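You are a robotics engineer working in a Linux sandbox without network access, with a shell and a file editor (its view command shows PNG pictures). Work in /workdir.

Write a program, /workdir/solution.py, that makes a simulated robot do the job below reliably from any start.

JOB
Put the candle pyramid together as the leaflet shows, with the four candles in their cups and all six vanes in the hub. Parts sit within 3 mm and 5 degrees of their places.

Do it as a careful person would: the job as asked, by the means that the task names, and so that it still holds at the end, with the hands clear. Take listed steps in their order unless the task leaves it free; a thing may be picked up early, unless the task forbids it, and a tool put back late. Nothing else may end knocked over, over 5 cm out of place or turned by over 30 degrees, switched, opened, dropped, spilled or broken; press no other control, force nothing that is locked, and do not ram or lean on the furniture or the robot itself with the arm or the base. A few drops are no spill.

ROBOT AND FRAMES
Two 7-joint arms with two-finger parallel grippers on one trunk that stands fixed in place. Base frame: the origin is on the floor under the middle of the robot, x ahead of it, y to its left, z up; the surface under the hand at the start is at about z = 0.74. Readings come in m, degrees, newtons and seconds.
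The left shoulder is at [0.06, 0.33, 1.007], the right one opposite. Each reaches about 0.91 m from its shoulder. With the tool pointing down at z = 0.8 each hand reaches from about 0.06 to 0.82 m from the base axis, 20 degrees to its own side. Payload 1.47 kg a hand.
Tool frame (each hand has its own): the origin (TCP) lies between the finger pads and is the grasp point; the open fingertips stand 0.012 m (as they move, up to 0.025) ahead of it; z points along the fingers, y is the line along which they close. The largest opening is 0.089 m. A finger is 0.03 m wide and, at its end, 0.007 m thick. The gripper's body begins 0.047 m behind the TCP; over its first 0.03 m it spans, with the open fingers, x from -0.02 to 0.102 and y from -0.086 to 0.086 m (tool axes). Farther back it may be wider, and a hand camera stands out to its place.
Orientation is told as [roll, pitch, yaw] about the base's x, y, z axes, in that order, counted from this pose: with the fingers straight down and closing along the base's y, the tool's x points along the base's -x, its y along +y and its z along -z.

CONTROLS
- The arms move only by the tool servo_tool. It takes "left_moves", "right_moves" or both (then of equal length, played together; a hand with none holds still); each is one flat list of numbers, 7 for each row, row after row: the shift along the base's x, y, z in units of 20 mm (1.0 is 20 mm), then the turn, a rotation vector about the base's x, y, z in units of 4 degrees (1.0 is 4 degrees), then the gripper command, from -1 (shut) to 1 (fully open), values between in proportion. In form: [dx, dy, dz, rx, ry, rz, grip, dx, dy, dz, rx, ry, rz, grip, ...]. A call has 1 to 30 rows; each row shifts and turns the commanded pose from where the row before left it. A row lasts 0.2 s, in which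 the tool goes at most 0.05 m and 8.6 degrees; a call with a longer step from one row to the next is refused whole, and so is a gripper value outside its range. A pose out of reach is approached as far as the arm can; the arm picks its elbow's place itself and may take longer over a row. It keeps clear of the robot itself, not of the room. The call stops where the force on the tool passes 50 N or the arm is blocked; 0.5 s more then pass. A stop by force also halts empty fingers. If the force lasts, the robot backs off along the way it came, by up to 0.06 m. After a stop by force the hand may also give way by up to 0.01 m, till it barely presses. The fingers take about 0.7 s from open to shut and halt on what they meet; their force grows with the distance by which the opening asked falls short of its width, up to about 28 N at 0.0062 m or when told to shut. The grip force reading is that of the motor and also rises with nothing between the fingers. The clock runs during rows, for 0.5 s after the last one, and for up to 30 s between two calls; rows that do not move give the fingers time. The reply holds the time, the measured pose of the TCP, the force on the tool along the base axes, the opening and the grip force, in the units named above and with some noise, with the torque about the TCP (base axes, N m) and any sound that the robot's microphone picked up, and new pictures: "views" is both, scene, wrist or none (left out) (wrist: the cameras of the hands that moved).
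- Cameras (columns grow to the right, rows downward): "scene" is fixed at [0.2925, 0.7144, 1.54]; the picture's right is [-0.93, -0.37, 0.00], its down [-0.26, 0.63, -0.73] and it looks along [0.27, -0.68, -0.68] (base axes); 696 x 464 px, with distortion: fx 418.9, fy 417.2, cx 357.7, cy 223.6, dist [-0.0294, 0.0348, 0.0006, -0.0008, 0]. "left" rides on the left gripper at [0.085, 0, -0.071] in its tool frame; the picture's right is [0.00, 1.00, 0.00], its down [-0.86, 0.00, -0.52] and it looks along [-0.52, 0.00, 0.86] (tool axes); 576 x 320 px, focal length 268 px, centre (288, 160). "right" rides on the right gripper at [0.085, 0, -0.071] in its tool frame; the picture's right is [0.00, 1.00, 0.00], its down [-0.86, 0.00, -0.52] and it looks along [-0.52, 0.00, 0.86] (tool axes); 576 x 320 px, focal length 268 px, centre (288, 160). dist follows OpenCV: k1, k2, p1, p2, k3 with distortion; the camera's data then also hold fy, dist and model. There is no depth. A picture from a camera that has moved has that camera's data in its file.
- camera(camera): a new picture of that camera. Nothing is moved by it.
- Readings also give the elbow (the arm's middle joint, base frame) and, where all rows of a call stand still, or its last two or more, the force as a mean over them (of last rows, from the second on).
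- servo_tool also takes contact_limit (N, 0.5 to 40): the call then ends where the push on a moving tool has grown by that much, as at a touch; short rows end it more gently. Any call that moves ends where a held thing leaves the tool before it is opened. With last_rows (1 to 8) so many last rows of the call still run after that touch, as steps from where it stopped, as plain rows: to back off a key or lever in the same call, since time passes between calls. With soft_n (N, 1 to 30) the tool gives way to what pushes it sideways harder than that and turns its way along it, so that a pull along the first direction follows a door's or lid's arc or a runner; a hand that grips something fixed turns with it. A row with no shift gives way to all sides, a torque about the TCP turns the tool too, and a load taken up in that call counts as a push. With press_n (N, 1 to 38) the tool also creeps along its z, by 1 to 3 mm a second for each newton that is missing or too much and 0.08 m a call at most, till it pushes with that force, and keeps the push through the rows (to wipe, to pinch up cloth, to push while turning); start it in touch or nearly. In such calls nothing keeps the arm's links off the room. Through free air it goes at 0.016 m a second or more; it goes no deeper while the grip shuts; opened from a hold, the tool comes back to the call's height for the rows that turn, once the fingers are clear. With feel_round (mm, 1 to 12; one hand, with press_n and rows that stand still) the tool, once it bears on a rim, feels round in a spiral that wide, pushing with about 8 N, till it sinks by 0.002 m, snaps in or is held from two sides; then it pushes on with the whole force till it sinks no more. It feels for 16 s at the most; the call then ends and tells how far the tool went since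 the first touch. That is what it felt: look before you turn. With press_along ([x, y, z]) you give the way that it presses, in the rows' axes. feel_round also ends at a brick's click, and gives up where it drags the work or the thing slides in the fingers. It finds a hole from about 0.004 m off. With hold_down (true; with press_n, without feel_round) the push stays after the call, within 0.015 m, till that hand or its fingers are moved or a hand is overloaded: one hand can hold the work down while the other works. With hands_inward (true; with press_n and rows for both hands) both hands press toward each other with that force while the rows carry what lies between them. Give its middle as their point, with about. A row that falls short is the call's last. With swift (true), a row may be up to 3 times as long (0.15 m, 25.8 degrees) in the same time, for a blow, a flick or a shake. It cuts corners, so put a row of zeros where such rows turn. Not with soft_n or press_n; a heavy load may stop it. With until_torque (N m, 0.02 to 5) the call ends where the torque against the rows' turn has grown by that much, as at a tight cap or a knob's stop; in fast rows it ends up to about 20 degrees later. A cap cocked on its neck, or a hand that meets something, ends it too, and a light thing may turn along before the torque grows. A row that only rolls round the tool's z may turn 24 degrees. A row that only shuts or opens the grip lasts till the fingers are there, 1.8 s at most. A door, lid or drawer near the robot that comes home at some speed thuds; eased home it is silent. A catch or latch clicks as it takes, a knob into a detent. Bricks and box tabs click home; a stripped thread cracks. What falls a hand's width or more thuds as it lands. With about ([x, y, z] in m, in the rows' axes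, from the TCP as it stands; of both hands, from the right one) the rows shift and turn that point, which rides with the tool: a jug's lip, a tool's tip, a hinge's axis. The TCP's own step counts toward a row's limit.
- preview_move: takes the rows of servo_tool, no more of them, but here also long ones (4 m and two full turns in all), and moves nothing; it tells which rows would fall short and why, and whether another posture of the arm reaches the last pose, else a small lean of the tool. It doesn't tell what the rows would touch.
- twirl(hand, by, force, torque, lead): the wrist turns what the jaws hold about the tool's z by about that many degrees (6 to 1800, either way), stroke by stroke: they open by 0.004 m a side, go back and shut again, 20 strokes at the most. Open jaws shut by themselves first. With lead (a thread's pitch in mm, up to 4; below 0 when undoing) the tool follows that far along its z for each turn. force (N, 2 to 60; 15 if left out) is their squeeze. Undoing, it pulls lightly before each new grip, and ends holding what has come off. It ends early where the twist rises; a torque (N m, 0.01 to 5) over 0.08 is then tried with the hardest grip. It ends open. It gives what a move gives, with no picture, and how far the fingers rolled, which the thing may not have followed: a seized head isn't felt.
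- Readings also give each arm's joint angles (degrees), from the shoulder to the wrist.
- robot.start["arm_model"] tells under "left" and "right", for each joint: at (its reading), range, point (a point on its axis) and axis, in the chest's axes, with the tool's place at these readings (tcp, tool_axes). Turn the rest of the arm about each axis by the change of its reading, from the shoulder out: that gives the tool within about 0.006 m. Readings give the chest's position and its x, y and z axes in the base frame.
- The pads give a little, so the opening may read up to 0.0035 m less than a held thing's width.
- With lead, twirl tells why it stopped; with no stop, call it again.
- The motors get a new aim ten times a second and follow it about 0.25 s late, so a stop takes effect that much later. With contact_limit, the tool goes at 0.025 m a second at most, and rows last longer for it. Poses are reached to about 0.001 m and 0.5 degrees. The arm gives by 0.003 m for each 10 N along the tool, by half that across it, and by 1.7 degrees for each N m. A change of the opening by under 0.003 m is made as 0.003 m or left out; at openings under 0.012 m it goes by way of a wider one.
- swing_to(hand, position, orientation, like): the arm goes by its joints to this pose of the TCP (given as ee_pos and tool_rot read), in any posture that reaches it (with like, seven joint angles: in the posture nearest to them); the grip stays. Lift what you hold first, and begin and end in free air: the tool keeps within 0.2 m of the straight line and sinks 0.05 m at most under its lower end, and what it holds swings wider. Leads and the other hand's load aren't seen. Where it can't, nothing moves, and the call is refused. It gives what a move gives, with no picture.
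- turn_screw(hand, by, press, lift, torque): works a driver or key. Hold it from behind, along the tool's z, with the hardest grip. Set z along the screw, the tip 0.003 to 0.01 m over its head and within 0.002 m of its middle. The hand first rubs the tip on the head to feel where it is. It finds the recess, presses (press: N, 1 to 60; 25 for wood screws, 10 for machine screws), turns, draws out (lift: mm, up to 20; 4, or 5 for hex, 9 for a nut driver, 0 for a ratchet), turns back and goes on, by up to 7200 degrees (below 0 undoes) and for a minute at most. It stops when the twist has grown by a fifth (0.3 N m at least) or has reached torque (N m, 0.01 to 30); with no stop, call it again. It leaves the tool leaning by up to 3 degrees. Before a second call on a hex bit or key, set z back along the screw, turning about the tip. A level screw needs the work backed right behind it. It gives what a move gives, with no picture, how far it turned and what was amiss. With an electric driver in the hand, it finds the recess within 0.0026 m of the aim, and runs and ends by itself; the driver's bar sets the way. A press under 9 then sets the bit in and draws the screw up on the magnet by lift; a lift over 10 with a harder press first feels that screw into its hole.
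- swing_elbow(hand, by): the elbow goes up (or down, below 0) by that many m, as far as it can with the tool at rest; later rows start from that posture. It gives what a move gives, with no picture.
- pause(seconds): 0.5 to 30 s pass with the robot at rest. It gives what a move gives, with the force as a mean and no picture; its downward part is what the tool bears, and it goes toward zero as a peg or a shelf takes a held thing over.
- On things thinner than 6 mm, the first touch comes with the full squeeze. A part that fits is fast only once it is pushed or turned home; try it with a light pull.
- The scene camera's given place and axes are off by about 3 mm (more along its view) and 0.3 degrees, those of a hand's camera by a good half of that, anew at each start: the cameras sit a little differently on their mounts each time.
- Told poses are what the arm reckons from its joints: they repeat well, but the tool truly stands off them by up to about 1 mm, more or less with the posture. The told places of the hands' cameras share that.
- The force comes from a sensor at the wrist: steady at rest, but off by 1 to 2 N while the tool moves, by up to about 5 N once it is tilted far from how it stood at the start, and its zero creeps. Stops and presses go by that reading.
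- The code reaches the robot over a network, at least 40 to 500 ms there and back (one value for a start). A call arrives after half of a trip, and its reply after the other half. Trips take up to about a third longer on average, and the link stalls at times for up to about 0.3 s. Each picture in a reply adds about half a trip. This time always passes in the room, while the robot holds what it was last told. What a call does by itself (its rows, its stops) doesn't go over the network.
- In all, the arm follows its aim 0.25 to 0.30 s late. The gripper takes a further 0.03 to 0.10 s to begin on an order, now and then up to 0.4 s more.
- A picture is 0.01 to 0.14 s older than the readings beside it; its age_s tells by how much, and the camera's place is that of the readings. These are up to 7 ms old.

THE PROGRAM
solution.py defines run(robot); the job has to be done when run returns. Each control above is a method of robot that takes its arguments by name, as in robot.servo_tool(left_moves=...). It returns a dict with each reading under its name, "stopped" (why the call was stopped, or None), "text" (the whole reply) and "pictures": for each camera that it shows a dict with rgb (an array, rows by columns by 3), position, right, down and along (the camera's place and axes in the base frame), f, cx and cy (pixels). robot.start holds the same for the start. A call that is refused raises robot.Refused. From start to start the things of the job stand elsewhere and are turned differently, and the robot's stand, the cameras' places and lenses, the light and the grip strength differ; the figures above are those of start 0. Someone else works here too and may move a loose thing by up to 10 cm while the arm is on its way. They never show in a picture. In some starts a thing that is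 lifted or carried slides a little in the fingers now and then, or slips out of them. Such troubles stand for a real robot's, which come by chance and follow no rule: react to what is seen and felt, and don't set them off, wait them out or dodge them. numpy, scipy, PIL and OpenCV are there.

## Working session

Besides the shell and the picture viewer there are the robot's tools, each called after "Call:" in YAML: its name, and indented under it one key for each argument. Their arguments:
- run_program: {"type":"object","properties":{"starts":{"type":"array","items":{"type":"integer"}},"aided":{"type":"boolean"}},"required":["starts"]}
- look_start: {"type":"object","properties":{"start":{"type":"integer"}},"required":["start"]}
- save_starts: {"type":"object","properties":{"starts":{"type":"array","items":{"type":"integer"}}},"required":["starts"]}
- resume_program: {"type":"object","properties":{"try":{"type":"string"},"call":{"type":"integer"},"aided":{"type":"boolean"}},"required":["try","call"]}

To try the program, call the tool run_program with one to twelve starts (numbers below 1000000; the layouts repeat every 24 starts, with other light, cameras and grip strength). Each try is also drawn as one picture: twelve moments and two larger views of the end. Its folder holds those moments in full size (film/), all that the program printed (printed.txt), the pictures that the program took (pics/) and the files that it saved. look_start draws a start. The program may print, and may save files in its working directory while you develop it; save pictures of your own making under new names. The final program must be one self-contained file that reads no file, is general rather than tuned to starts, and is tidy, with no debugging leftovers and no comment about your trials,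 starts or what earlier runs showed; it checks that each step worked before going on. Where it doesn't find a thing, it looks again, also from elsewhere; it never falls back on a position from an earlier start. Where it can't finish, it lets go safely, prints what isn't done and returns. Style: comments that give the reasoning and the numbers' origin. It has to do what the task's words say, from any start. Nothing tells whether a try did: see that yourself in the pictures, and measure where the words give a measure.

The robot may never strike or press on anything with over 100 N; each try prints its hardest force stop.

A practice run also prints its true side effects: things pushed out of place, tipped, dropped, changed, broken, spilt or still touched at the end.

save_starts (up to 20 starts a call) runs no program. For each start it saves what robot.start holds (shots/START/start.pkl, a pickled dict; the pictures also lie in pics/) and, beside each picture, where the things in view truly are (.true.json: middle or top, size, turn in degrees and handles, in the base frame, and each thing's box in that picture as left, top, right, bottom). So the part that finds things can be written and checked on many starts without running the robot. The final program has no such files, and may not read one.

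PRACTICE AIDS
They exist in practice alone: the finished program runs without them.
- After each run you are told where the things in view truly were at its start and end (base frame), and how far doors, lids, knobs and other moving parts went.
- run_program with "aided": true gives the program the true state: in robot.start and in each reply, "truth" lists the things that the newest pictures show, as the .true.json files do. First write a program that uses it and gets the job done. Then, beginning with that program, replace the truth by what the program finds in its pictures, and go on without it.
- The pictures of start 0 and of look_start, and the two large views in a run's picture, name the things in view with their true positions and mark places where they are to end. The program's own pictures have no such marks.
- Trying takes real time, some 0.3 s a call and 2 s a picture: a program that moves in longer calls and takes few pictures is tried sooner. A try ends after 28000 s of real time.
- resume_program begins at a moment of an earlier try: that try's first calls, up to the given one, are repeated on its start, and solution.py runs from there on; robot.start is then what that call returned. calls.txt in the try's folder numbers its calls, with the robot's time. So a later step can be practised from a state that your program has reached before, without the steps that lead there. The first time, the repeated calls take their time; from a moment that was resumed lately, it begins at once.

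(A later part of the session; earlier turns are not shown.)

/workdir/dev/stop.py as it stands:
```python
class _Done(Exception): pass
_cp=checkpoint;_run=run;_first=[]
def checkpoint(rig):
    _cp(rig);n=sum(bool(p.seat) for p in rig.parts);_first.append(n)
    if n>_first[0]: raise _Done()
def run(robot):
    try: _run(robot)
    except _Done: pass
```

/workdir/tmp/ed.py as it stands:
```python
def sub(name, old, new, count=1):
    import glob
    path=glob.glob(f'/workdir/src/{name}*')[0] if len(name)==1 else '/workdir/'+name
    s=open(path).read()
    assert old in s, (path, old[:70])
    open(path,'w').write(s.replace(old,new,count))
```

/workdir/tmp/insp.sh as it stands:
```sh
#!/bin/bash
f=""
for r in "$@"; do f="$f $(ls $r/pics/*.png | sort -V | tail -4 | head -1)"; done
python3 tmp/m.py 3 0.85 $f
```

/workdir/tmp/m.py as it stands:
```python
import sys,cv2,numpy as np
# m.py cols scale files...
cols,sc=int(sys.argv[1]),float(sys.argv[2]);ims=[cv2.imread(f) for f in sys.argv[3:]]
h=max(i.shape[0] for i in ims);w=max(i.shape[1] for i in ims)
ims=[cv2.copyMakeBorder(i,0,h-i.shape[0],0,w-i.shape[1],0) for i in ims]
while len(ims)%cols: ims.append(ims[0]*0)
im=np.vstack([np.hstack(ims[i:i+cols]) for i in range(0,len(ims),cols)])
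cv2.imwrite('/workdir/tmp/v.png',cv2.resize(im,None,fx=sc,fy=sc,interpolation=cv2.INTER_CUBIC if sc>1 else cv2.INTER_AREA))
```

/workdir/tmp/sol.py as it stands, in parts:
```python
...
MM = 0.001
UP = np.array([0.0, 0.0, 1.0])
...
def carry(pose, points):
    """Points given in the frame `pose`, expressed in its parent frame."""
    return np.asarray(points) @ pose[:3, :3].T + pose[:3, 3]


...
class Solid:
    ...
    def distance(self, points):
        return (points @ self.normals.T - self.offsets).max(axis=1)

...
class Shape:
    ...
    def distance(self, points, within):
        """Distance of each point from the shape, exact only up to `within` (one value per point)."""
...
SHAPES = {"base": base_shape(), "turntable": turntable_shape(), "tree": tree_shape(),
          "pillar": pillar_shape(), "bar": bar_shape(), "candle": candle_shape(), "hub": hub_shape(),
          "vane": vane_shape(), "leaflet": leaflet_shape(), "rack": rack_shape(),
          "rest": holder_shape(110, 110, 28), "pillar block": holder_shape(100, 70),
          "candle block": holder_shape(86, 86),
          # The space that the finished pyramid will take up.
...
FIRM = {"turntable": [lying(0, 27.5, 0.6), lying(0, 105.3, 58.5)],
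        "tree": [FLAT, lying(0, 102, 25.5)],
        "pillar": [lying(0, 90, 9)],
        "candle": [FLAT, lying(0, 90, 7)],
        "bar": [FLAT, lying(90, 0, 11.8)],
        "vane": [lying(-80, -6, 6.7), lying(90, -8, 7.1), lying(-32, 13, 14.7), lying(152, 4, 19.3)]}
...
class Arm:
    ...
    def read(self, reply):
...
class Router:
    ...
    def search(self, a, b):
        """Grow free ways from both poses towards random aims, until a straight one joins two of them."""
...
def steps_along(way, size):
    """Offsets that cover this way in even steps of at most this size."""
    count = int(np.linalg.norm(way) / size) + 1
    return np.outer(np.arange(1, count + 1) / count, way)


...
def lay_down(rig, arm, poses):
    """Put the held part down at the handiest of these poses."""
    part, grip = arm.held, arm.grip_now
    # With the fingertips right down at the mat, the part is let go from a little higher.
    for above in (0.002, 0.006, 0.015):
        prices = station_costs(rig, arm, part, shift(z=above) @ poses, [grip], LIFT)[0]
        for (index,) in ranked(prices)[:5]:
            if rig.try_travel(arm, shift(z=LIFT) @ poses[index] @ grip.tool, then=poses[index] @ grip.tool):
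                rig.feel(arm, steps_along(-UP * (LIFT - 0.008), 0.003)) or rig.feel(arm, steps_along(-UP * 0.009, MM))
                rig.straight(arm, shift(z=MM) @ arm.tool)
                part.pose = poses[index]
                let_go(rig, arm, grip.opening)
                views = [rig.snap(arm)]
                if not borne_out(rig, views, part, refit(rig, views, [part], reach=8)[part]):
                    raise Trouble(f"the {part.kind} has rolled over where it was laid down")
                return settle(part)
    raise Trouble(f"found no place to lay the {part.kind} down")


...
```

```bash
cd /workdir && python3 - <<'E'
import glob,re,collections
C=collections.Counter()
for f in sorted(glob.glob('runs/0[234]*/log.txt')):
    L=open(f).read().splitlines()
    for i,l in enumerate(L):
        if l.startswith('take vane') and 'stop' in l:
            j=next((j for j in range(i+1,len(L)) if L[j].startswith(('CHECKPOINT','TROUBLE','take'))),None)
            if j is None or L[j].startswith('take'): continue
            m=re.search(r'tilt (.*)/(.*)',L[j-1])
            if m: C[(round(float(m.group(1))/5)*5,round(float(m.group(2))/10)*10,L[j][:7])]+=1
            if '041' in f: print(f[14:-8],l[:95],m and m.groups())
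for k in sorted(C): print(k,C[k])
E
```

```text
3010 take vane left price 7.1 grip [-4.2, 0.0, 31.0, 178.5, 0.0, 23.5] w 12  stop ('34.4', '80.0')
3010 take vane left price 7.3 grip [-4.2, 0.0, 31.0, 178.5, 0.0, 23.5] w 12  stop ('32.4', '80.0')
3010 take vane left price 14.2 grip [3.2, -22.1, 5.2, -95.9, 15.7, -25.5] w 36  stop ('79.4', '80.0')
3012 take vane left price 5.8 grip [-4.2, 0.0, 31.0, 178.5, 0.0, 23.5] w 12  stop ('30.4', '80.0')
3012 take vane right price 8.2 grip [78.0, -20.0, 1.2, 0.0, -92.3, -154.5] w 2  stop ('79.3', '80.0')
3029 take vane left price 7.7 grip [-4.2, 0.0, 31.0, 178.5, 0.0, 23.5] w 12  stop ('34.9', '80.0')
3030 take vane left price 5.8 grip [-4.2, 0.0, 31.0, 178.5, 0.0, 23.5] w 12  stop ('32.3', '80.0')
3030 take vane left price 7.9 grip [-4.2, 0.0, 31.0, 178.5, 0.0, 23.5] w 12  stop ('34.5', '80.0')
3031 take vane left price 5.7 grip [-4.2, 0.0, 31.0, 178.5, 0.0, 23.5] w 12  stop ('33.8', '34.0')
3032 take vane left price 5.8 grip [-4.2, 0.0, 31.0, 178.5, 0.0, 23.5] w 12  stop None
3032 take vane left price 8.0 grip [-4.2, 0.0, 31.0, 178.5, 0.0, 23.5] w 12  stop ('34.8', '80.0')
(5, 0, 'TROUBLE') 1
(30, 80, 'TROUBLE') 5
(35, 30, 'CHECKPO') 6
(35, 40, 'CHECKPO') 1
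(35, 80, 'TROUBLE') 11
(80, 80, 'CHECKPO') 7
```

```bash
cd /workdir && python3 - <<'E'
import sys;sys.path.insert(0,'tmp')
from ed import sub
sub('h','steps_along(-UP * 0.009, MM)','steps_along(-UP * 0.012, MM)')
from sol import *
sh=SHAPES['vane']
for r in FIRM['vane']:
    c=carry(r,sh.corners);print(np.round(c[np.argsort(c[:,2])[:5]]*1000,1).tolist())
vol=[ConvexHull(s.corners).volume for s in sh.solids]
rng=np.random.default_rng(0);cs=[]
for s in sh.solids:
    p=rng.uniform(s.low,s.high,(200000,3));cs.append(p[s.distance(p)<0].mean(0))
com=np.average(cs,axis=0,weights=vol);print(com*1000,carry(FIRM['vane'][2],com)*1000)
E
grep -n "CHECKPOINT\|^take vane.*stop" runs/041_start3030/log.txt | head -3; sed -n '/^take vane.*stop/,/TROUBLE/p' runs/041_start3030/log.txt | head -20 | cut -c1-130; awk '$2>95 && $2<114' runs/041_start3030/calls.txt; python3 tmp/m.py 2 1.2 runs/041_start3030/fit002.jpg runs/041_start3030/fit003.jpg
```

```text
[[95.4, 25.5, -0.2], [-5.3, -12.1, -0.1], [-7.2, 1.0, -0.0], [95.3, 27.0, 1.1], [6.6, -12.1, 1.2]]
[[96.2, -1.8, -0.6], [-7.0, -0.0, 0.1], [-7.0, -18.0, 0.1], [96.1, -0.1, 0.4], [21.2, -8.5, 1.4]]
[[99.2, 26.0, -0.1], [103.3, 10.6, -0.0], [1.2, -5.8, 0.0], [103.5, 2.0, 0.5], [2.9, -3.5, 0.5]]
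[[7.6, -3.2, 0.0], [102.9, -9.9, 0.5], [102.9, -1.3, 0.5], [98.9, -25.3, 0.7], [99.0, 14.1, 0.9]]
[3.43469365e+01 2.08194518e-03 8.79584876e+00] [35.14435656  4.6628553  14.24066679]
3:CHECKPOINT 1 seated 0 t 3.8 cpu 0 rss 87
185:take vane left price 5.8 grip [-4.2, 0.0, 31.0, 178.5, 0.0, 23.5] w 12  stop
204:CHECKPOINT 2 seated 0 t 112.5 cpu 28 rss 206
take vane left price 5.8 grip [-4.2, 0.0, 31.0, 178.5, 0.0, 23.5] w 12  stop
    fit 1 views [13] offs []
       vane      sup 0.75 n 269 fill 0.99 d [-0.7, -0.5, -0.3, 0.0, -0.1, -0.2] 
         rows left 6 err [0.3, -0.4, -0.3, -0.2, -0.2, 0.1] F [ 0.6 -0.3  0.4] w 28.0   t 87.2
         rows left 12 err [1.0, 0.2, 0.2, 0.0, 0.0, 0.0] F [ 1.  -0.1  0.6] w 28.0   t 90.3
         rows left 3 err [-0.3, 0.1, 0.8, 0.0, -0.1, 0.0] F [ 0.5 -0.2  0.3] w 12.0   t 92.0
         rows left 9 err [-0.2, -0.2, -0.6, 0.0, 0.0, 0.0] F [0.9 0.1 0. ] w 12.0   t 94.4
   weight vane 0.10 True
    fit 2 views [14] offs []
       vane      sup 0.71 n 269 fill 0.90 d [-0.7, 0.1, 0.5, 0.4, 1.3, 0.0] 
         rows left 20 err [0.5, -0.1, -0.1, 0.0, 0.0, -0.2] F [-0.2 -1.1  1.8] w 12.0   t 100.8
         rows left 14 err [-0.1, -0.1, 0.9, 0.0, 0.0, 0.0] F [ 0.  -0.5  2.1] w 12.0   t 104.3
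         rows left 10 err [0.3, 0.1, -1.2, 0.0, 0.4, 0.3] F [-0.6 -0.6  3.2] w 12.0   t 106.9
         rows left 4 err [0.1, -0.5, 0.6, 0.0, -0.2, -0.1] F [ 0.  -0.8  2.2] w 12.0   t 108.3
         rows left 3 err [0.0, 0.0, 0.0, 0.0, 0.0, 0.0] F [ 0.  -0.5  1.5] w 28.0   t 109.7
         rows left 11 err [0.0, 0.5, 0.1, 0.0, 0.0, 0.0] F [ 0.3 -0.4  1.6] w 28.0   t 112.5
    fit 3 views [15] offs []
       vane      sup 0.16 n 282 fill 0.60 d [2.0, 3.9, -0.1, 2.2, 0.2, -2.5] T [3.0, -10.1, -5.5] tilt 32.3/80.0
TROUBLE the vane has rolled over where it was laid down
take vane left price 7.9 grip [-4.2, 0.0, 31.0, 178.5, 0.0, 23.5] w 12  stop
59 95.8 s pause
60 95.8 s camera
61 96.2 s preview_move
62 100.8 s servo_tool
63 104.3 s servo_tool
64 106.9 s servo_tool
65 108.3 s servo_tool
66 109.7 s servo_tool
67 112.5 s servo_tool
68 112.6 s camera
69 112.7 s preview_move
```

```bash
cd /workdir && sed 's/if n>_first\[0\]/if len(_first)>1/' dev/stop.py > dev/stop1.py && python3 build.py dev/stop1.py
```

```text
(no output)
```

Call:
run_program:
  starts: [3030,3031,3032,3012]
  aided: true

```text
start 3030: the program ran to its end; ended at 114 s after 70 calls; force stops 0; side effects: none; picture: runs/042_start3030/film.png
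truly, at the start (base frame, m): pyramid base middle [0.658, -0.006, 0.764], turned -83.0 degrees; turntable middle [0.742, -0.212, 0.854], turned -84.0 degrees; wooden fir tree middle [0.504, -0.198, 0.777], turned 73.0 degrees; pillar middle [0.797, -0.344, 0.825], turned -125.0 degrees; pillar middle [0.768, -0.385, 0.825], turned -125.0 degrees; bridge bar middle [0.42, 0.144, 0.747], turned 50.0 degrees; candle middle [0.472, -0.278, 0.781], turned -111.0 degrees; candle middle [0.514, -0.295, 0.781], turned -111.0 degrees; candle middle [0.455, -0.321, 0.781], turned -111.0 degrees; candle middle [0.498, -0.338, 0.781], turned -111.0 degrees; vane hub middle [0.612, 0.28, 0.765], turned -58.0 degrees; vane middle [0.541, 0.426, 0.754], turned -87.0 degrees; vane middle [0.773, 0.373, 0.763], turned 0.0 degrees; vane middle [0.756, 0.532, 0.753], turned 99.0 degrees; vane middle [0.773, 0.269, 0.763], turned 0.0 degrees; vane middle [0.773, 0.217, 0.763], turned 0.0 degrees
truly, at the end (base frame, m): pyramid base middle [0.658, -0.006, 0.764], turned -83.0 degrees; turntable middle [0.742, -0.212, 0.854], turned -84.0 degrees; wooden fir tree middle [0.504, -0.198, 0.777], turned 73.0 degrees; pillar middle [0.797, -0.344, 0.825], turned -125.0 degrees; pillar middle [0.768, -0.385, 0.825], turned -125.0 degrees; bridge bar middle [0.42, 0.144, 0.747], turned 50.0 degrees; candle middle [0.472, -0.278, 0.781], turned -111.0 degrees; candle middle [0.514, -0.295, 0.781], turned -111.0 degrees; candle middle [0.455, -0.321, 0.781], turned -111.0 degrees; candle middle [0.498, -0.338, 0.781], turned -111.0 degrees; vane hub middle [0.612, 0.28, 0.765], turned -58.0 degrees; vane middle [0.541, 0.426, 0.754], turned -87.0 degrees; vane middle [0.773, 0.373,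 0.763], turned 0.0 degrees; vane middle [0.756, 0.532, 0.753], turned 99.0 degrees; vane middle [0.773, 0.269, 0.763], turned 0.0 degrees; vane middle [0.773, 0.217, 0.763], turned 0.0 degrees
Setback: the vane has rolled over where it was laid down.
Not done; still to be put in: 1 x turntable, 1 x tree, 2 x pillar, 1 x bar, 4 x candle, 1 x hub, 6 x vane.

start 3031: the program ran to its end; ended at 132 s after 70 calls; force stops 0; side effects: none; picture: runs/042_start3031/film.png
truly, at the start (base frame, m): pyramid base middle [0.559, -0.1, 0.764], turned -86.0 degrees; turntable middle [0.74, -0.311, 0.854], turned -111.0 degrees; wooden fir tree middle [0.368, -0.131, 0.777], turned -21.0 degrees; pillar middle [0.703, -0.461, 0.825], turned -122.0 degrees; bridge bar middle [0.396, 0.16, 0.747], turned 39.0 degrees; candle middle [0.468, -0.351, 0.781], turned -57.0 degrees; candle middle [0.507, -0.327, 0.781], turned -57.0 degrees; candle middle [0.493, -0.39, 0.781], turned -57.0 degrees; candle middle [0.532, -0.365, 0.781], turned -57.0 degrees; vane hub middle [0.583, 0.166, 0.765], turned -12.0 degrees; vane middle [0.723, 0.325, 0.763], turned 0.0 degrees; vane middle [0.758, 0.439, 0.753], turned 7.0 degrees; vane middle [0.723, 0.221, 0.763], turned 0.0 degrees; vane middle [0.723, 0.169, 0.763], turned 0.0 degrees; vane middle [0.471, 0.29, 0.753], turned 145.0 degrees; vane middle [0.723, 0.065, 0.763], turned 0.0 degrees
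truly, at the end (base frame, m): pyramid base middle [0.559, -0.1, 0.764], turned -86.0 degrees; wooden fir tree middle [0.368, -0.131, 0.777], turned -21.0 degrees; bridge bar middle [0.396, 0.16, 0.747], turned 39.0 degrees; candle middle [0.468, -0.351, 0.781], turned -57.0 degrees; candle middle [0.507, -0.327, 0.781], turned -57.0 degrees; candle middle [0.493, -0.39, 0.781], turned -57.0 degrees; candle middle [0.532, -0.365, 0.781], turned -57.0 degrees; vane hub middle [0.583, 0.166, 0.765], turned -12.0 degrees; vane middle [0.723, 0.325, 0.763], turned 0.0 degrees; vane middle [0.758, 0.439, 0.753], turned 7.0 degrees; vane middle [0.723, 0.221, 0.763], turned 0.0 degrees; vane middle [0.723, 0.169, 0.763], turned 0.0 degrees; vane middle [0.471, 0.29, 0.753], turned 145.0 degrees; vane middle [0.324, 0.331, 0.753], turned -32.0 degrees; candle block middle [0.5, -0.358, 0.75], turned -57.0 degrees
Setback: the vane has rolled over where it was laid down.
Not done; still to be put in: 1 x turntable, 1 x tree, 2 x pillar, 1 x bar, 4 x candle, 1 x hub, 6 x vane.

start 3032: the program ran to its end; ended at 140 s after 75 calls; force stops 0; side effects: none; picture: runs/042_start3032/film.png
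truly, at the start (base frame, m): pyramid base middle [0.655, -0.048, 0.764], turned -85.0 degrees; turntable middle [0.906, -0.214, 0.848], turned 31.0 degrees; wooden fir tree middle [0.521, -0.252, 0.777], turned -177.0 degrees; pillar middle [0.708, -0.407, 0.825], turned -67.0 degrees; pillar middle [0.727, -0.453, 0.825], turned -67.0 degrees; bridge bar middle [0.38, 0.132, 0.747], turned 90.0 degrees; candle middle [0.517, -0.326, 0.781], turned -93.0 degrees; candle middle [0.563, -0.328, 0.781], turned -93.0 degrees; candle middle [0.515, -0.371, 0.781], turned -93.0 degrees; candle middle [0.561, -0.374, 0.781], turned -93.0 degrees; vane hub middle [0.615, 0.166, 0.765], turned -101.0 degrees; vane middle [0.789, 0.407, 0.753], turned -101.0 degrees; vane middle [0.622, 0.358, 0.753], turned -40.0 degrees; vane middle [0.773, 0.271, 0.763], turned 0.0 degrees; vane middle [0.773, 0.219, 0.763], turned 0.0 degrees; vane middle [0.773, 0.167, 0.763], turned 0.0 degrees
truly, at the end (base frame, m): pyramid base middle [0.655, -0.048, 0.764], turned -85.0 degrees; turntable middle [0.906, -0.214, 0.848], turned 31.0 degrees; wooden fir tree middle [0.521, -0.252, 0.777], turned -177.0 degrees; pillar middle [0.708, -0.407, 0.825], turned -67.0 degrees; pillar middle [0.727, -0.453, 0.825], turned -67.0 degrees; bridge bar middle [0.38, 0.132, 0.747], turned 90.0 degrees; candle middle [0.517, -0.326, 0.781], turned -93.0 degrees; candle middle [0.563, -0.328, 0.781], turned -93.0 degrees; candle middle [0.515, -0.371, 0.781], turned -93.0 degrees; candle middle [0.561, -0.374, 0.781], turned -93.0 degrees; vane hub middle [0.615, 0.166, 0.765], turned -101.0 degrees; vane middle [0.789, 0.407, 0.753], turned -101.0 degrees; vane middle [0.622, 0.358, 0.753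], turned -40.0 degrees; vane middle [0.773, 0.271, 0.763], turned 0.0 degrees; vane middle [0.773, 0.219, 0.763], turned 0.0 degrees; vane middle [0.773, 0.167, 0.763], turned 0.0 degrees
Setback: the vane has rolled over where it was laid down.
Not done; still to be put in: 1 x turntable, 1 x tree, 2 x pillar, 1 x bar, 4 x candle, 1 x hub, 6 x vane.

start 3012: the program ran to its end; ended at 127 s after 70 calls; force stops 0; side effects: none; picture: runs/042_start3012/film.png
truly, at the start (base frame, m): pyramid base middle [0.544, -0.011, 0.764], turned -93.0 degrees; turntable middle [0.672, -0.221, 0.854], turned -80.0 degrees; wooden fir tree middle [0.571, -0.343, 0.777], turned 92.0 degrees; pillar middle [0.676, -0.36, 0.825], turned -62.0 degrees; pillar middle [0.7, -0.404, 0.825], turned -62.0 degrees; bridge bar middle [0.379, 0.278, 0.747], turned 141.0 degrees; candle middle [0.448, -0.167, 0.781], turned -125.0 degrees; candle middle [0.486, -0.193, 0.781], turned -125.0 degrees; candle middle [0.422, -0.204, 0.781], turned -125.0 degrees; candle middle [0.46, -0.231, 0.781], turned -125.0 degrees; vane hub middle [0.567, 0.176, 0.765], turned -83.0 degrees; vane middle [0.848, 0.527, 0.753], turned 12.0 degrees; vane middle [0.525, 0.497, 0.753], turned 91.0 degrees; vane middle [0.578, 0.366, 0.753], turned 69.0 degrees; vane middle [0.723, 0.269, 0.763], turned 0.0 degrees; vane middle [0.736, -0.085, 0.753], turned -120.0 degrees
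truly, at the end (base frame, m): pyramid base middle [0.544, -0.011, 0.764], turned -93.0 degrees; turntable middle [0.672, -0.221, 0.854], turned -80.0 degrees; wooden fir tree middle [0.571, -0.343, 0.777], turned 92.0 degrees; pillar middle [0.676, -0.36, 0.825], turned -62.0 degrees; bridge bar middle [0.379, 0.278, 0.747], turned 141.0 degrees; candle middle [0.448, -0.167, 0.781], turned -125.0 degrees; candle middle [0.486, -0.193, 0.781], turned -125.0 degrees; candle middle [0.422, -0.204, 0.781], turned -125.0 degrees; candle middle [0.46, -0.231, 0.781], turned -125.0 degrees; vane hub middle [0.567, 0.176, 0.765], turned -83.0 degrees; vane middle [0.848, 0.527, 0.753], turned 12.0 degrees; vane middle [0.525, 0.497, 0.753], turned 91.0 degrees; vane middle [0.578, 0.366, 0.753], turned 69.0 degrees; vane middle [0.723, 0.269, 0.763], turned 0.0 degrees; vane middle [0.325, 0.411, 0.753], turned -32.0 degrees
Setback: the vane has rolled over where it was laid down.
Not done; still to be put in: 1 x turntable, 1 x tree, 2 x pillar, 1 x bar, 4 x candle, 1 x hub, 6 x vane.
```

```bash
cd /workdir && python3 - <<'E'
import sys;sys.path.insert(0,'tmp')
from ed import sub
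sub('h','steps_along(-UP * 0.012, MM)','steps_along(-UP * 0.009, MM)')
sub('h','# A part that is let go under load may jump out again, so the hand eases off till under 1 N is left.','# The hand eases off till under 1 N is left, so that nothing springs back when it opens.')
E
python3 build.py --final && grep -n "dbg\|#D\|checkpoint\|truth\|open(" solution.py; diff solution.py tmp/final_036.py; python3 -c "import ast;ast.parse(open('solution.py').read())"
```

```text
2284c2284
<         # The hand eases off till under 1 N is left, so that nothing springs back when it opens.
---
>         # A part that is let go under load may jump out again, so the hand eases off till under 1 N is left.
2290,2300d2289
<     def set_upright(self):
<         """A pillar that is let go with a lean of over half a degree may rock itself out of its socket.
<         The pictures tell the lean to about 0.2 degrees."""
<         for _ in range(3):
<             stance = inverse(self.seat.pose) @ self.part.pose
<             if tilt(stance) < 0.2:
<                 break
<             upright = self.seat.pose @ frame(stance[:3, 3]) @ turn("z", heading(stance))
<             self.rig.straight(self.arm, upright @ inverse(self.arm.hold))
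<             self.measure()
< 
2333,2334d2321
<         if self.part.kind == "pillar":
<             self.set_upright()
```

Call:
run_program:
  starts: [4018,4019,4020,4021,4022,4023,4024,4025,4026,4027]

```text
start 4018: the program ran to its end; ended at 1333 s after 780 calls; force stops 0; side effects: none; picture: runs/043_start4018/film.png
truly, at the start (base frame, m): pyramid base middle [0.627, -0.099, 0.764], turned -87.0 degrees; turntable middle [0.89, -0.262, 0.848], turned -73.0 degrees; wooden fir tree middle [0.394, -0.446, 0.777], turned -119.0 degrees; pillar middle [0.721, -0.47, 0.825], turned -111.0 degrees; pillar middle [0.703, -0.517, 0.825], turned -111.0 degrees; bridge bar middle [0.498, 0.125, 0.747], turned -86.0 degrees; candle middle [0.508, -0.335, 0.781], turned -97.0 degrees; candle middle [0.553, -0.341, 0.781], turned -97.0 degrees; candle middle [0.502, -0.381, 0.781], turned -97.0 degrees; candle middle [0.547, -0.387, 0.781], turned -97.0 degrees; vane hub middle [0.392, 0.037, 0.765], turned -104.0 degrees; vane middle [0.765, 0.325, 0.763], turned 1.0 degrees; vane middle [0.766, 0.273, 0.763], turned 1.0 degrees; vane middle [0.778, 0.439, 0.753], turned 56.0 degrees; vane middle [0.767, 0.169, 0.763], turned 1.0 degrees; vane middle [0.545, 0.316, 0.753], turned 71.0 degrees
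truly, at the end (base frame, m): pyramid base middle [0.627, -0.099, 0.764], turned -87.0 degrees; turntable middle [0.627, -0.1, 0.872], turned -34.0 degrees; wooden fir tree middle [0.626, -0.1, 0.855], turned -80.0 degrees; pillar middle [0.623, -0.021, 0.844], turned -132.0 degrees; pillar middle [0.631, -0.177, 0.844], turned -72.0 degrees; bridge bar middle [0.627, -0.1, 0.914], turned 93.0 degrees; candle middle [0.564, -0.153, 0.799], turned 149.0 degrees; candle middle [0.559, -0.051, 0.799], turned -5.0 degrees; candle middle [0.695, -0.147, 0.799], turned -152.0 degrees; candle middle [0.69, -0.045, 0.799], turned -108.0 degrees; vane hub middle [0.626, -0.101, 0.966], turned 62.0 degrees; vane middle [0.589, -0.171, 0.965], turned -118.0 degrees; vane middle [0.668, -0.167, 0.965], turned -58.0 degrees; vane middle [0.584, -0.034, 0.966], turned 122.0 degrees; vane middle [0.663, -0.031, 0.966], turned 62.0 degrees; vane middle [0.547, -0.104, 0.965], turned -178.0 degrees
Setback: the vane has rolled over where it was laid down.
The candle pyramid is put together.

start 4019: the program ran to its end; ended at 1179 s after 624 calls; force stops 0; side effects: none; picture: runs/043_start4019/film.png
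truly, at the start (base frame, m): pyramid base middle [0.544, 0.008, 0.764], turned -90.0 degrees; turntable middle [0.698, -0.216, 0.854], turned -106.0 degrees; wooden fir tree middle [0.445, -0.163, 0.777], turned -43.0 degrees; pillar middle [0.776, -0.337, 0.825], turned -111.0 degrees; pillar middle [0.758, -0.384, 0.825], turned -111.0 degrees; bridge bar middle [0.441, 0.31, 0.747], turned 76.0 degrees; candle middle [0.539, -0.329, 0.781], turned -87.0 degrees; candle middle [0.585, -0.326, 0.781], turned -87.0 degrees; candle middle [0.542, -0.375, 0.781], turned -87.0 degrees; candle middle [0.588, -0.372, 0.781], turned -87.0 degrees; vane hub middle [0.584, 0.344, 0.765], turned 1.0 degrees; vane middle [0.688, 0.511, 0.753], turned -45.0 degrees; vane middle [0.723, 0.373, 0.763], turned 0.0 degrees; vane middle [0.723, 0.321, 0.763], turned 0.0 degrees; vane middle [0.723, 0.269, 0.763], turned 0.0 degrees; vane middle [0.723, 0.217, 0.763], turned 0.0 degrees
truly, at the end (base frame, m): pyramid base middle [0.544, 0.008, 0.764], turned -90.0 degrees; turntable middle [0.544, 0.008, 0.872], turned -79.0 degrees; wooden fir tree middle [0.545, 0.008, 0.855], turned -140.0 degrees; pillar middle [0.544, 0.086, 0.844], turned -164.0 degrees; pillar middle [0.545, -0.07, 0.844], turned -75.0 degrees; bridge bar middle [0.544, 0.007, 0.914], turned 90.0 degrees; candle middle [0.61, -0.042, 0.799], turned 122.0 degrees; candle middle [0.479, 0.059, 0.799], turned -15.0 degrees; candle middle [0.479, -0.043, 0.799], turned 65.0 degrees; candle middle [0.609, 0.06, 0.799], turned 145.0 degrees; vane hub middle [0.543, 0.007, 0.966], turned 0.0 degrees; vane middle [0.504, 0.076, 0.966], turned 120.0 degrees; vane middle [0.504, -0.061, 0.965], turned -120.0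 degrees; vane middle [0.622, 0.007, 0.966], turned 0.0 degrees; vane middle [0.583, 0.076, 0.966], turned 60.0 degrees; vane middle [0.583, -0.062, 0.965], turned -60.0 degrees
The candle pyramid is put together.

start 4020: the program ran to its end; ended at 1602 s after 883 calls; force stops 0; side effects: none; picture: runs/043_start4020/film.png
truly, at the start (base frame, m): pyramid base middle [0.544, -0.011, 0.764], turned -93.0 degrees; turntable middle [0.672, -0.221, 0.854], turned -80.0 degrees; wooden fir tree middle [0.571, -0.343, 0.777], turned 92.0 degrees; pillar middle [0.676, -0.36, 0.825], turned -62.0 degrees; pillar middle [0.7, -0.404, 0.825], turned -62.0 degrees; bridge bar middle [0.379, 0.278, 0.747], turned 141.0 degrees; candle middle [0.448, -0.167, 0.781], turned -125.0 degrees; candle middle [0.486, -0.193, 0.781], turned -125.0 degrees; candle middle [0.422, -0.204, 0.781], turned -125.0 degrees; candle middle [0.46, -0.231, 0.781], turned -125.0 degrees; vane hub middle [0.567, 0.176, 0.765], turned -83.0 degrees; vane middle [0.848, 0.527, 0.753], turned 12.0 degrees; vane middle [0.525, 0.497, 0.753], turned 91.0 degrees; vane middle [0.578, 0.366, 0.753], turned 69.0 degrees; vane middle [0.723, 0.269, 0.763], turned 0.0 degrees; vane middle [0.736, -0.085, 0.753], turned -120.0 degrees
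truly, at the end (base frame, m): pyramid base middle [0.538, 0.003, 0.764], turned -84.0 degrees; turntable middle [0.538, 0.003, 0.872], turned -180.0 degrees; wooden fir tree middle [0.539, 0.003, 0.855], turned 132.0 degrees; pillar middle [0.546, -0.074, 0.844], turned 96.0 degrees; pillar middle [0.53, 0.08, 0.844], turned -24.0 degrees; bridge bar middle [0.538, 0.003, 0.914], turned -84.0 degrees; candle middle [0.598, 0.061, 0.799], turned 89.0 degrees; candle middle [0.609, -0.041, 0.799], turned -171.0 degrees; candle middle [0.479, -0.054, 0.799], turned 36.0 degrees; candle middle [0.468, 0.047, 0.799], turned 44.0 degrees; vane hub middle [0.539, 0.004, 0.966], turned 6.0 degrees; vane middle [0.506, -0.068, 0.966], turned -114.0 degrees; vane middle [0.571, 0.076, 0.965], turned 66.0 degrees; vane middle [0.617, 0.012, 0.965], turned 6.0 degrees; vane middle [0.585, -0.061, 0.966], turned -54.0 degrees; vane middle [0.492, 0.068, 0.965], turned 126.0 degrees
Setback: the vane has rolled over where it was laid down.
Setback: the candle isn't in the fingers as it should be.
Setback: the base isn't where it was.
The candle pyramid is put together.

start 4021: the program ran to its end; ended at 1461 s after 749 calls; force stops 0; side effects: none; picture: runs/043_start4021/film.png
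truly, at the start (base frame, m): pyramid base middle [0.642, -0.008, 0.764], turned -92.0 degrees; turntable middle [0.454, -0.282, 0.848], turned -104.0 degrees; wooden fir tree middle [0.581, -0.177, 0.777], turned 156.0 degrees; pillar middle [0.734, -0.359, 0.825], turned -100.0 degrees; pillar middle [0.725, -0.408, 0.825], turned -100.0 degrees; bridge bar middle [0.547, 0.385, 0.747], turned -168.0 degrees; candle middle [0.59, -0.295, 0.781], turned -90.0 degrees; candle middle [0.636, -0.294, 0.781], turned -90.0 degrees; candle middle [0.59, -0.341, 0.781], turned -90.0 degrees; candle middle [0.636, -0.34, 0.781], turned -90.0 degrees; vane hub middle [0.54, 0.181, 0.765], turned -121.0 degrees; vane middle [0.831, 0.52, 0.753], turned 52.0 degrees; vane middle [0.768, 0.364, 0.763], turned 0.0 degrees; vane middle [0.768, 0.312, 0.763], turned 0.0 degrees; vane middle [0.683, 0.466, 0.753], turned -85.0 degrees; vane middle [0.767, 0.208, 0.763], turned 0.0 degrees
truly, at the end (base frame, m): pyramid base middle [0.642, -0.008, 0.764], turned -92.0 degrees; turntable middle [0.642, -0.008, 0.872], turned 44.0 degrees; wooden fir tree middle [0.641, -0.008, 0.855], turned 155.0 degrees; pillar middle [0.644, 0.07, 0.844], turned -67.0 degrees; pillar middle [0.64, -0.086, 0.844], turned -60.0 degrees; bridge bar middle [0.642, -0.007, 0.914], turned -91.0 degrees; candle middle [0.578, 0.046, 0.799], turned 18.0 degrees; candle middle [0.706, -0.06, 0.799], turned 83.0 degrees; candle middle [0.575, -0.057, 0.799], turned 52.0 degrees; candle middle [0.709, 0.042, 0.799], turned -28.0 degrees; vane hub middle [0.641, -0.008, 0.966], turned -47.0 degrees; vane middle [0.618, -0.084, 0.965], turned -107.0 degrees; vane middle [0.695, -0.066, 0.966], turned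 -47.0 degrees; vane middle [0.718, 0.01, 0.966], turned 13.0 degrees; vane middle [0.587, 0.049, 0.966], turned 133.0 degrees; vane middle [0.664, 0.067, 0.966], turned 73.0 degrees
The candle pyramid is put together.

start 4022: the program ran to its end; ended at 1273 s after 713 calls; force stops 0; side effects: none; picture: runs/043_start4022/film.png
truly, at the start (base frame, m): pyramid base middle [0.619, -0.057, 0.764], turned -80.0 degrees; turntable middle [0.696, -0.261, 0.854], turned -89.0 degrees; wooden fir tree middle [0.422, -0.229, 0.777], turned 168.0 degrees; pillar middle [0.693, -0.39, 0.825], turned -106.0 degrees; pillar middle [0.679, -0.438, 0.825], turned -106.0 degrees; bridge bar middle [0.601, 0.288, 0.747], turned 94.0 degrees; candle middle [0.55, -0.262, 0.781], turned -90.0 degrees; candle middle [0.596, -0.262, 0.781], turned -90.0 degrees; candle middle [0.55, -0.308, 0.781], turned -90.0 degrees; candle middle [0.596, -0.308, 0.781], turned -90.0 degrees; vane hub middle [0.589, 0.129, 0.765], turned -89.0 degrees; vane middle [0.723, 0.375, 0.763], turned 0.0 degrees; vane middle [0.342, 0.057, 0.753], turned 117.0 degrees; vane middle [0.657, 0.466, 0.753], turned -156.0 degrees; vane middle [0.723, 0.219, 0.763], turned 0.0 degrees; vane middle [0.723, 0.167, 0.763], turned 0.0 degrees
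truly, at the end (base frame, m): pyramid base middle [0.619, -0.057, 0.764], turned -80.0 degrees; turntable middle [0.619, -0.057, 0.872], turned -63.0 degrees; wooden fir tree middle [0.619, -0.057, 0.855], turned -59.0 degrees; pillar middle [0.606, 0.02, 0.844], turned 174.0 degrees; pillar middle [0.632, -0.134, 0.844], turned -81.0 degrees; bridge bar middle [0.619, -0.057, 0.914], turned 99.0 degrees; candle middle [0.675, 0.004, 0.799], turned -174.0 degrees; candle middle [0.692, -0.096, 0.799], turned 95.0 degrees; candle middle [0.563, -0.119, 0.799], turned 166.0 degrees; candle middle [0.546, -0.017, 0.799], turned 106.0 degrees; vane hub middle [0.618, -0.057, 0.966], turned -80.0 degrees; vane middle [0.605, 0.021, 0.965], turned 100.0 degrees; vane middle [0.558, -0.108, 0.965], turned -140.0 degrees; vane middle [0.544, -0.03, 0.965], turned 160.0 degrees; vane middle [0.631, -0.135, 0.966], turned -80.0 degrees; vane middle [0.693, -0.085, 0.966], turned -20.0 degrees
The candle pyramid is put together.

start 4023: the program ran to its end; ended at 1188 s after 691 calls; force stops 0; side effects: none; picture: runs/043_start4023/film.png
truly, at the start (base frame, m): pyramid base middle [0.509, 0.04, 0.764], turned -23.0 degrees; turntable middle [0.877, -0.145, 0.848], turned -103.0 degrees; wooden fir tree middle [0.747, -0.439, 0.777], turned 119.0 degrees; pillar middle [0.707, -0.307, 0.825], turned -92.0 degrees; pillar middle [0.705, -0.357, 0.825], turned -92.0 degrees; bridge bar middle [0.464, 0.336, 0.747], turned 109.0 degrees; candle middle [0.533, -0.254, 0.781], turned -112.0 degrees; candle middle [0.576, -0.271, 0.781], turned -112.0 degrees; candle middle [0.516, -0.297, 0.781], turned -112.0 degrees; candle middle [0.559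, -0.314, 0.781], turned -112.0 degrees; vane hub middle [0.594, 0.243, 0.765], turned 5.0 degrees; vane middle [0.773, 0.425, 0.763], turned 0.0 degrees; vane middle [0.741, 0.529, 0.753], turned 32.0 degrees; vane middle [0.606, 0.339, 0.753], turned -166.0 degrees; vane middle [0.773, 0.269, 0.763], turned 0.0 degrees; vane middle [0.773, 0.217, 0.763], turned 0.0 degrees
truly, at the end (base frame, m): pyramid base middle [0.509, 0.04, 0.764], turned -23.0 degrees; turntable middle [0.51, 0.04, 0.872], turned -17.0 degrees; wooden fir tree middle [0.51, 0.04, 0.855], turned 148.0 degrees; pillar middle [0.438, 0.07, 0.844], turned 172.0 degrees; pillar middle [0.581, 0.009, 0.844], turned 66.0 degrees; bridge bar middle [0.51, 0.04, 0.914], turned 157.0 degrees; candle middle [0.488, 0.119, 0.799], turned 29.0 degrees; candle middle [0.582, 0.08, 0.799], turned 152.0 degrees; candle middle [0.437, -0.001, 0.799], turned 104.0 degrees; candle middle [0.531, -0.04, 0.799], turned -111.0 degrees; vane hub middle [0.511, 0.04, 0.966], turned -143.0 degrees; vane middle [0.574, 0.088, 0.965], turned 37.0 degrees; vane middle [0.448, -0.008, 0.966], turned -143.0 degrees; vane middle [0.438, 0.071, 0.966], turned 158.0 degrees; vane middle [0.522, -0.038, 0.966], turned -83.0 degrees; vane middle [0.584, 0.01, 0.965], turned -23.0 degrees
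Setback: the hub isn't where it was seen.
The candle pyramid is put together.

start 4024: the program ran to its end; ended at 1434 s after 748 calls; force stops 0; side effects: none; picture: runs/043_start4024/film.png
truly, at the start (base frame, m): pyramid base middle [0.563, -0.102, 0.764], turned -92.0 degrees; turntable middle [0.847, -0.277, 0.838], turned -62.0 degrees; wooden fir tree middle [0.348, -0.44, 0.777], turned 43.0 degrees; pillar middle [0.727, -0.42, 0.825], turned -108.0 degrees; pillar middle [0.712, -0.468, 0.825], turned -108.0 degrees; bridge bar middle [0.418, 0.106, 0.747], turned 30.0 degrees; candle middle [0.557, -0.361, 0.781], turned -106.0 degrees; candle middle [0.601, -0.373, 0.781], turned -106.0 degrees; candle middle [0.544, -0.405, 0.781], turned -106.0 degrees; candle middle [0.589, -0.418, 0.781], turned -106.0 degrees; vane hub middle [0.592, 0.134, 0.765], turned -179.0 degrees; vane middle [0.723, 0.325, 0.763], turned 0.0 degrees; vane middle [0.723, 0.273, 0.763], turned 0.0 degrees; vane middle [0.817, 0.415, 0.753], turned 12.0 degrees; vane middle [0.469, 0.378, 0.753], turned -173.0 degrees; vane middle [0.723, 0.117, 0.763], turned 0.0 degrees
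truly, at the end (base frame, m): pyramid base middle [0.563, -0.102, 0.764], turned -92.0 degrees; turntable middle [0.564, -0.103, 0.872], turned 6.0 degrees; wooden fir tree middle [0.564, -0.103, 0.855], turned 63.0 degrees; pillar middle [0.566, -0.024, 0.844], turned -137.0 degrees; pillar middle [0.56, -0.18, 0.844], turned -75.0 degrees; bridge bar middle [0.564, -0.103, 0.914], turned 88.0 degrees; candle middle [0.627, -0.156, 0.799], turned -50.0 degrees; candle middle [0.5, -0.049, 0.799], turned -2.0 degrees; candle middle [0.496, -0.151, 0.799], turned 65.0 degrees; candle middle [0.631, -0.054, 0.799], turned -25.0 degrees; vane hub middle [0.565, -0.103, 0.966], turned 13.0 degrees; vane middle [0.541, -0.179, 0.965], turned -107.0 degrees; vane middle [0.642, -0.086, 0.965], turned 13.0 degrees; vane middle [0.511, -0.045, 0.966], turned 133.0 degrees; vane middle [0.488, -0.121, 0.966], turned -167.0 degrees; vane middle [0.588, -0.028, 0.966], turned 73.0 degrees
Setback: the right hand didn't get hold of the hub.
The candle pyramid is put together.

start 4025: the program ran to its end; ended at 1334 s after 824 calls; force stops 0; side effects: none; picture: runs/043_start4025/film.png
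truly, at the start (base frame, m): pyramid base middle [0.654, -0.006, 0.764], turned -90.0 degrees; turntable middle [0.717, -0.192, 0.854], turned -91.0 degrees; wooden fir tree middle [0.389, -0.105, 0.777], turned 160.0 degrees; pillar middle [0.806, -0.308, 0.825], turned -102.0 degrees; pillar middle [0.795, -0.357, 0.825], turned -102.0 degrees; bridge bar middle [0.368, 0.16, 0.747], turned -145.0 degrees; candle middle [0.55, -0.297, 0.781], turned -86.0 degrees; candle middle [0.596, -0.294, 0.781], turned -86.0 degrees; candle middle [0.554, -0.343, 0.781], turned -86.0 degrees; candle middle [0.599, -0.34, 0.781], turned -86.0 degrees; vane hub middle [0.634, 0.199, 0.765], turned -93.0 degrees; vane middle [0.748, 0.531, 0.753], turned 94.0 degrees; vane middle [0.773, 0.373, 0.763], turned 0.0 degrees; vane middle [0.444, 0.339, 0.753], turned 78.0 degrees; vane middle [0.773, 0.269, 0.763], turned 0.0 degrees; vane middle [0.773, 0.217, 0.763], turned 0.0 degrees
truly, at the end (base frame, m): pyramid base middle [0.654, -0.006, 0.764], turned -90.0 degrees; turntable middle [0.655, -0.005, 0.872], turned -77.0 degrees; wooden fir tree middle [0.655, -0.006, 0.855], turned -143.0 degrees; pillar middle [0.654, 0.072, 0.844], turned -74.0 degrees; bridge bar middle [0.655, -0.005, 0.914], turned -90.0 degrees; candle middle [0.589, -0.057, 0.799], turned 150.0 degrees; candle middle [0.589, 0.046, 0.799], turned 124.0 degrees; candle middle [0.72, -0.057, 0.799], turned -178.0 degrees; candle middle [0.72, 0.046, 0.799], turned -97.0 degrees; vane hub middle [0.656, -0.004, 0.966], turned 29.0 degrees; vane middle [0.657, 0.075, 0.964], turned 89.0 degrees; vane middle [0.725, 0.035, 0.964], turned 29.0 degrees; vane middle [0.587, -0.042, 0.967], turned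 -151.0 degrees; vane middle [0.724, -0.045, 0.965], turned -31.0 degrees; vane middle [0.655, -0.083, 0.967], turned -91.0 degrees
Setback: the vane has slipped out of the left hand.
Setback: the vane has rolled over where it was laid down.
The candle pyramid is put together.

start 4026: the program ran to its end; ended at 1897 s after 1194 calls; force stops 0; side effects: none; picture: runs/043_start4026/film.png
truly, at the start (base frame, m): pyramid base middle [0.571, -0.006, 0.764], turned -97.0 degrees; turntable middle [0.732, -0.211, 0.854], turned -109.0 degrees; wooden fir tree middle [0.49, -0.199, 0.777], turned -91.0 degrees; pillar middle [0.745, -0.335, 0.825], turned -62.0 degrees; pillar middle [0.769, -0.379, 0.825], turned -62.0 degrees; bridge bar middle [0.316, 0.016, 0.747], turned -86.0 degrees; candle middle [0.441, -0.285, 0.781], turned -68.0 degrees; candle middle [0.484, -0.268, 0.781], turned -68.0 degrees; candle middle [0.458, -0.327, 0.781], turned -68.0 degrees; candle middle [0.501, -0.31, 0.781], turned -68.0 degrees; vane hub middle [0.566, 0.189, 0.765], turned -106.0 degrees; vane middle [0.532, 0.391, 0.753], turned -12.0 degrees; vane middle [0.66, 0.45, 0.757], turned -91.0 degrees; vane middle [0.735, 0.432, 0.753], turned -92.0 degrees; vane middle [0.4, 0.193, 0.753], turned 172.0 degrees; vane middle [0.723, 0.217, 0.763], turned 0.0 degrees
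truly, at the end (base frame, m): pyramid base middle [0.571, -0.006, 0.764], turned -97.0 degrees; turntable middle [0.572, -0.007, 0.872], turned 171.0 degrees; wooden fir tree middle [0.572, -0.007, 0.855], turned 174.0 degrees; pillar middle [0.562, -0.083, 0.844], turned 69.0 degrees; pillar middle [0.581, 0.072, 0.844], turned -37.0 degrees; bridge bar middle [0.572, -0.006, 0.914], turned 83.0 degrees; candle middle [0.513, 0.053, 0.799], turned -31.0 degrees; candle middle [0.63, -0.064, 0.799], turned -65.0 degrees; candle middle [0.5, -0.048, 0.799], turned 63.0 degrees; vane hub middle [0.573, -0.007, 0.966], turned -20.0 degrees; vane middle [0.512, -0.059, 0.965], turned -140.0 degrees; vane middle [0.559, 0.07, 0.966], turned 100.0 degrees; vane middle [0.498, 0.019, 0.966], turned 160.0 degrees; vane middle [0.633, 0.043, 0.966], turned 40.0 degrees; vane middle [0.587, -0.085, 0.965], turned -80.0 degrees; vane middle [0.647, -0.034, 0.965], turned -20.0 degrees
Setback: the left hand met something on its way to the bar.
Setback: the vane has slipped out of the left hand.
Setback: the vane has slipped out of the left hand.
Setback: found no way to take up the vane.
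Setback: found no way to take up the vane.
Setback: found no way to take up the vane.
Setback: the vane has rolled over where it was laid down.
Setback: the right hand met something on its way to the vane.
The candle pyramid is put together.

start 4027: the program ran to its end; ended at 1176 s after 680 calls; force stops 0; side effects: none; picture: runs/043_start4027/film.png
truly, at the start (base frame, m): pyramid base middle [0.47, -0.042, 0.764], turned 4.0 degrees; turntable middle [0.889, -0.185, 0.838], turned 88.0 degrees; wooden fir tree middle [0.336, -0.255, 0.777], turned -79.0 degrees; pillar middle [0.697, -0.344, 0.825], turned -93.0 degrees; pillar middle [0.694, -0.394, 0.825], turned -93.0 degrees; bridge bar middle [0.486, 0.211, 0.747], turned -87.0 degrees; candle middle [0.52, -0.273, 0.781], turned -110.0 degrees; candle middle [0.563, -0.288, 0.781], turned -110.0 degrees; candle middle [0.504, -0.316, 0.781], turned -110.0 degrees; candle middle [0.547, -0.331, 0.781], turned -110.0 degrees; vane hub middle [0.575, 0.164, 0.765], turned -76.0 degrees; vane middle [0.553, 0.462, 0.753], turned -166.0 degrees; vane middle [0.723, 0.373, 0.763], turned 0.0 degrees; vane middle [0.558, 0.3, 0.753], turned -94.0 degrees; vane middle [0.723, 0.269, 0.763], turned 0.0 degrees; vane middle [0.405, 0.211, 0.753], turned 86.0 degrees
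truly, at the end (base frame, m): pyramid base middle [0.47, -0.041, 0.764], turned 4.0 degrees; turntable middle [0.47, -0.041, 0.872], turned -164.0 degrees; wooden fir tree middle [0.47, -0.042, 0.855], turned -34.0 degrees; pillar middle [0.548, -0.037, 0.844], turned 92.0 degrees; pillar middle [0.392, -0.046, 0.844], turned -40.0 degrees; bridge bar middle [0.47, -0.041, 0.914], turned -176.0 degrees; candle middle [0.423, -0.11, 0.799], turned -169.0 degrees; candle middle [0.517, 0.027, 0.799], turned 44.0 degrees; candle middle [0.415, 0.02, 0.799], turned -47.0 degrees; candle middle [0.525, -0.103, 0.799], turned -79.0 degrees; vane hub middle [0.47, -0.04, 0.966], turned 153.0 degrees; vane middle [0.465, 0.039, 0.965], turned 94.0 degrees; vane middle [0.399, -0.005, 0.965], turned 154.0 degrees; vane middle [0.541, -0.076, 0.966], turned -27.0 degrees; vane middle [0.536, 0.003, 0.965], turned 33.0 degrees
The candle pyramid is put together.
```

```bash
cd /workdir && cp solution.py tmp/final_043.py && cp -r src tmp/src_043 && cmp solution.py runs/043_start4018/solution.py && tmp/insp.sh runs/043_*
```

```text
(no output)
```

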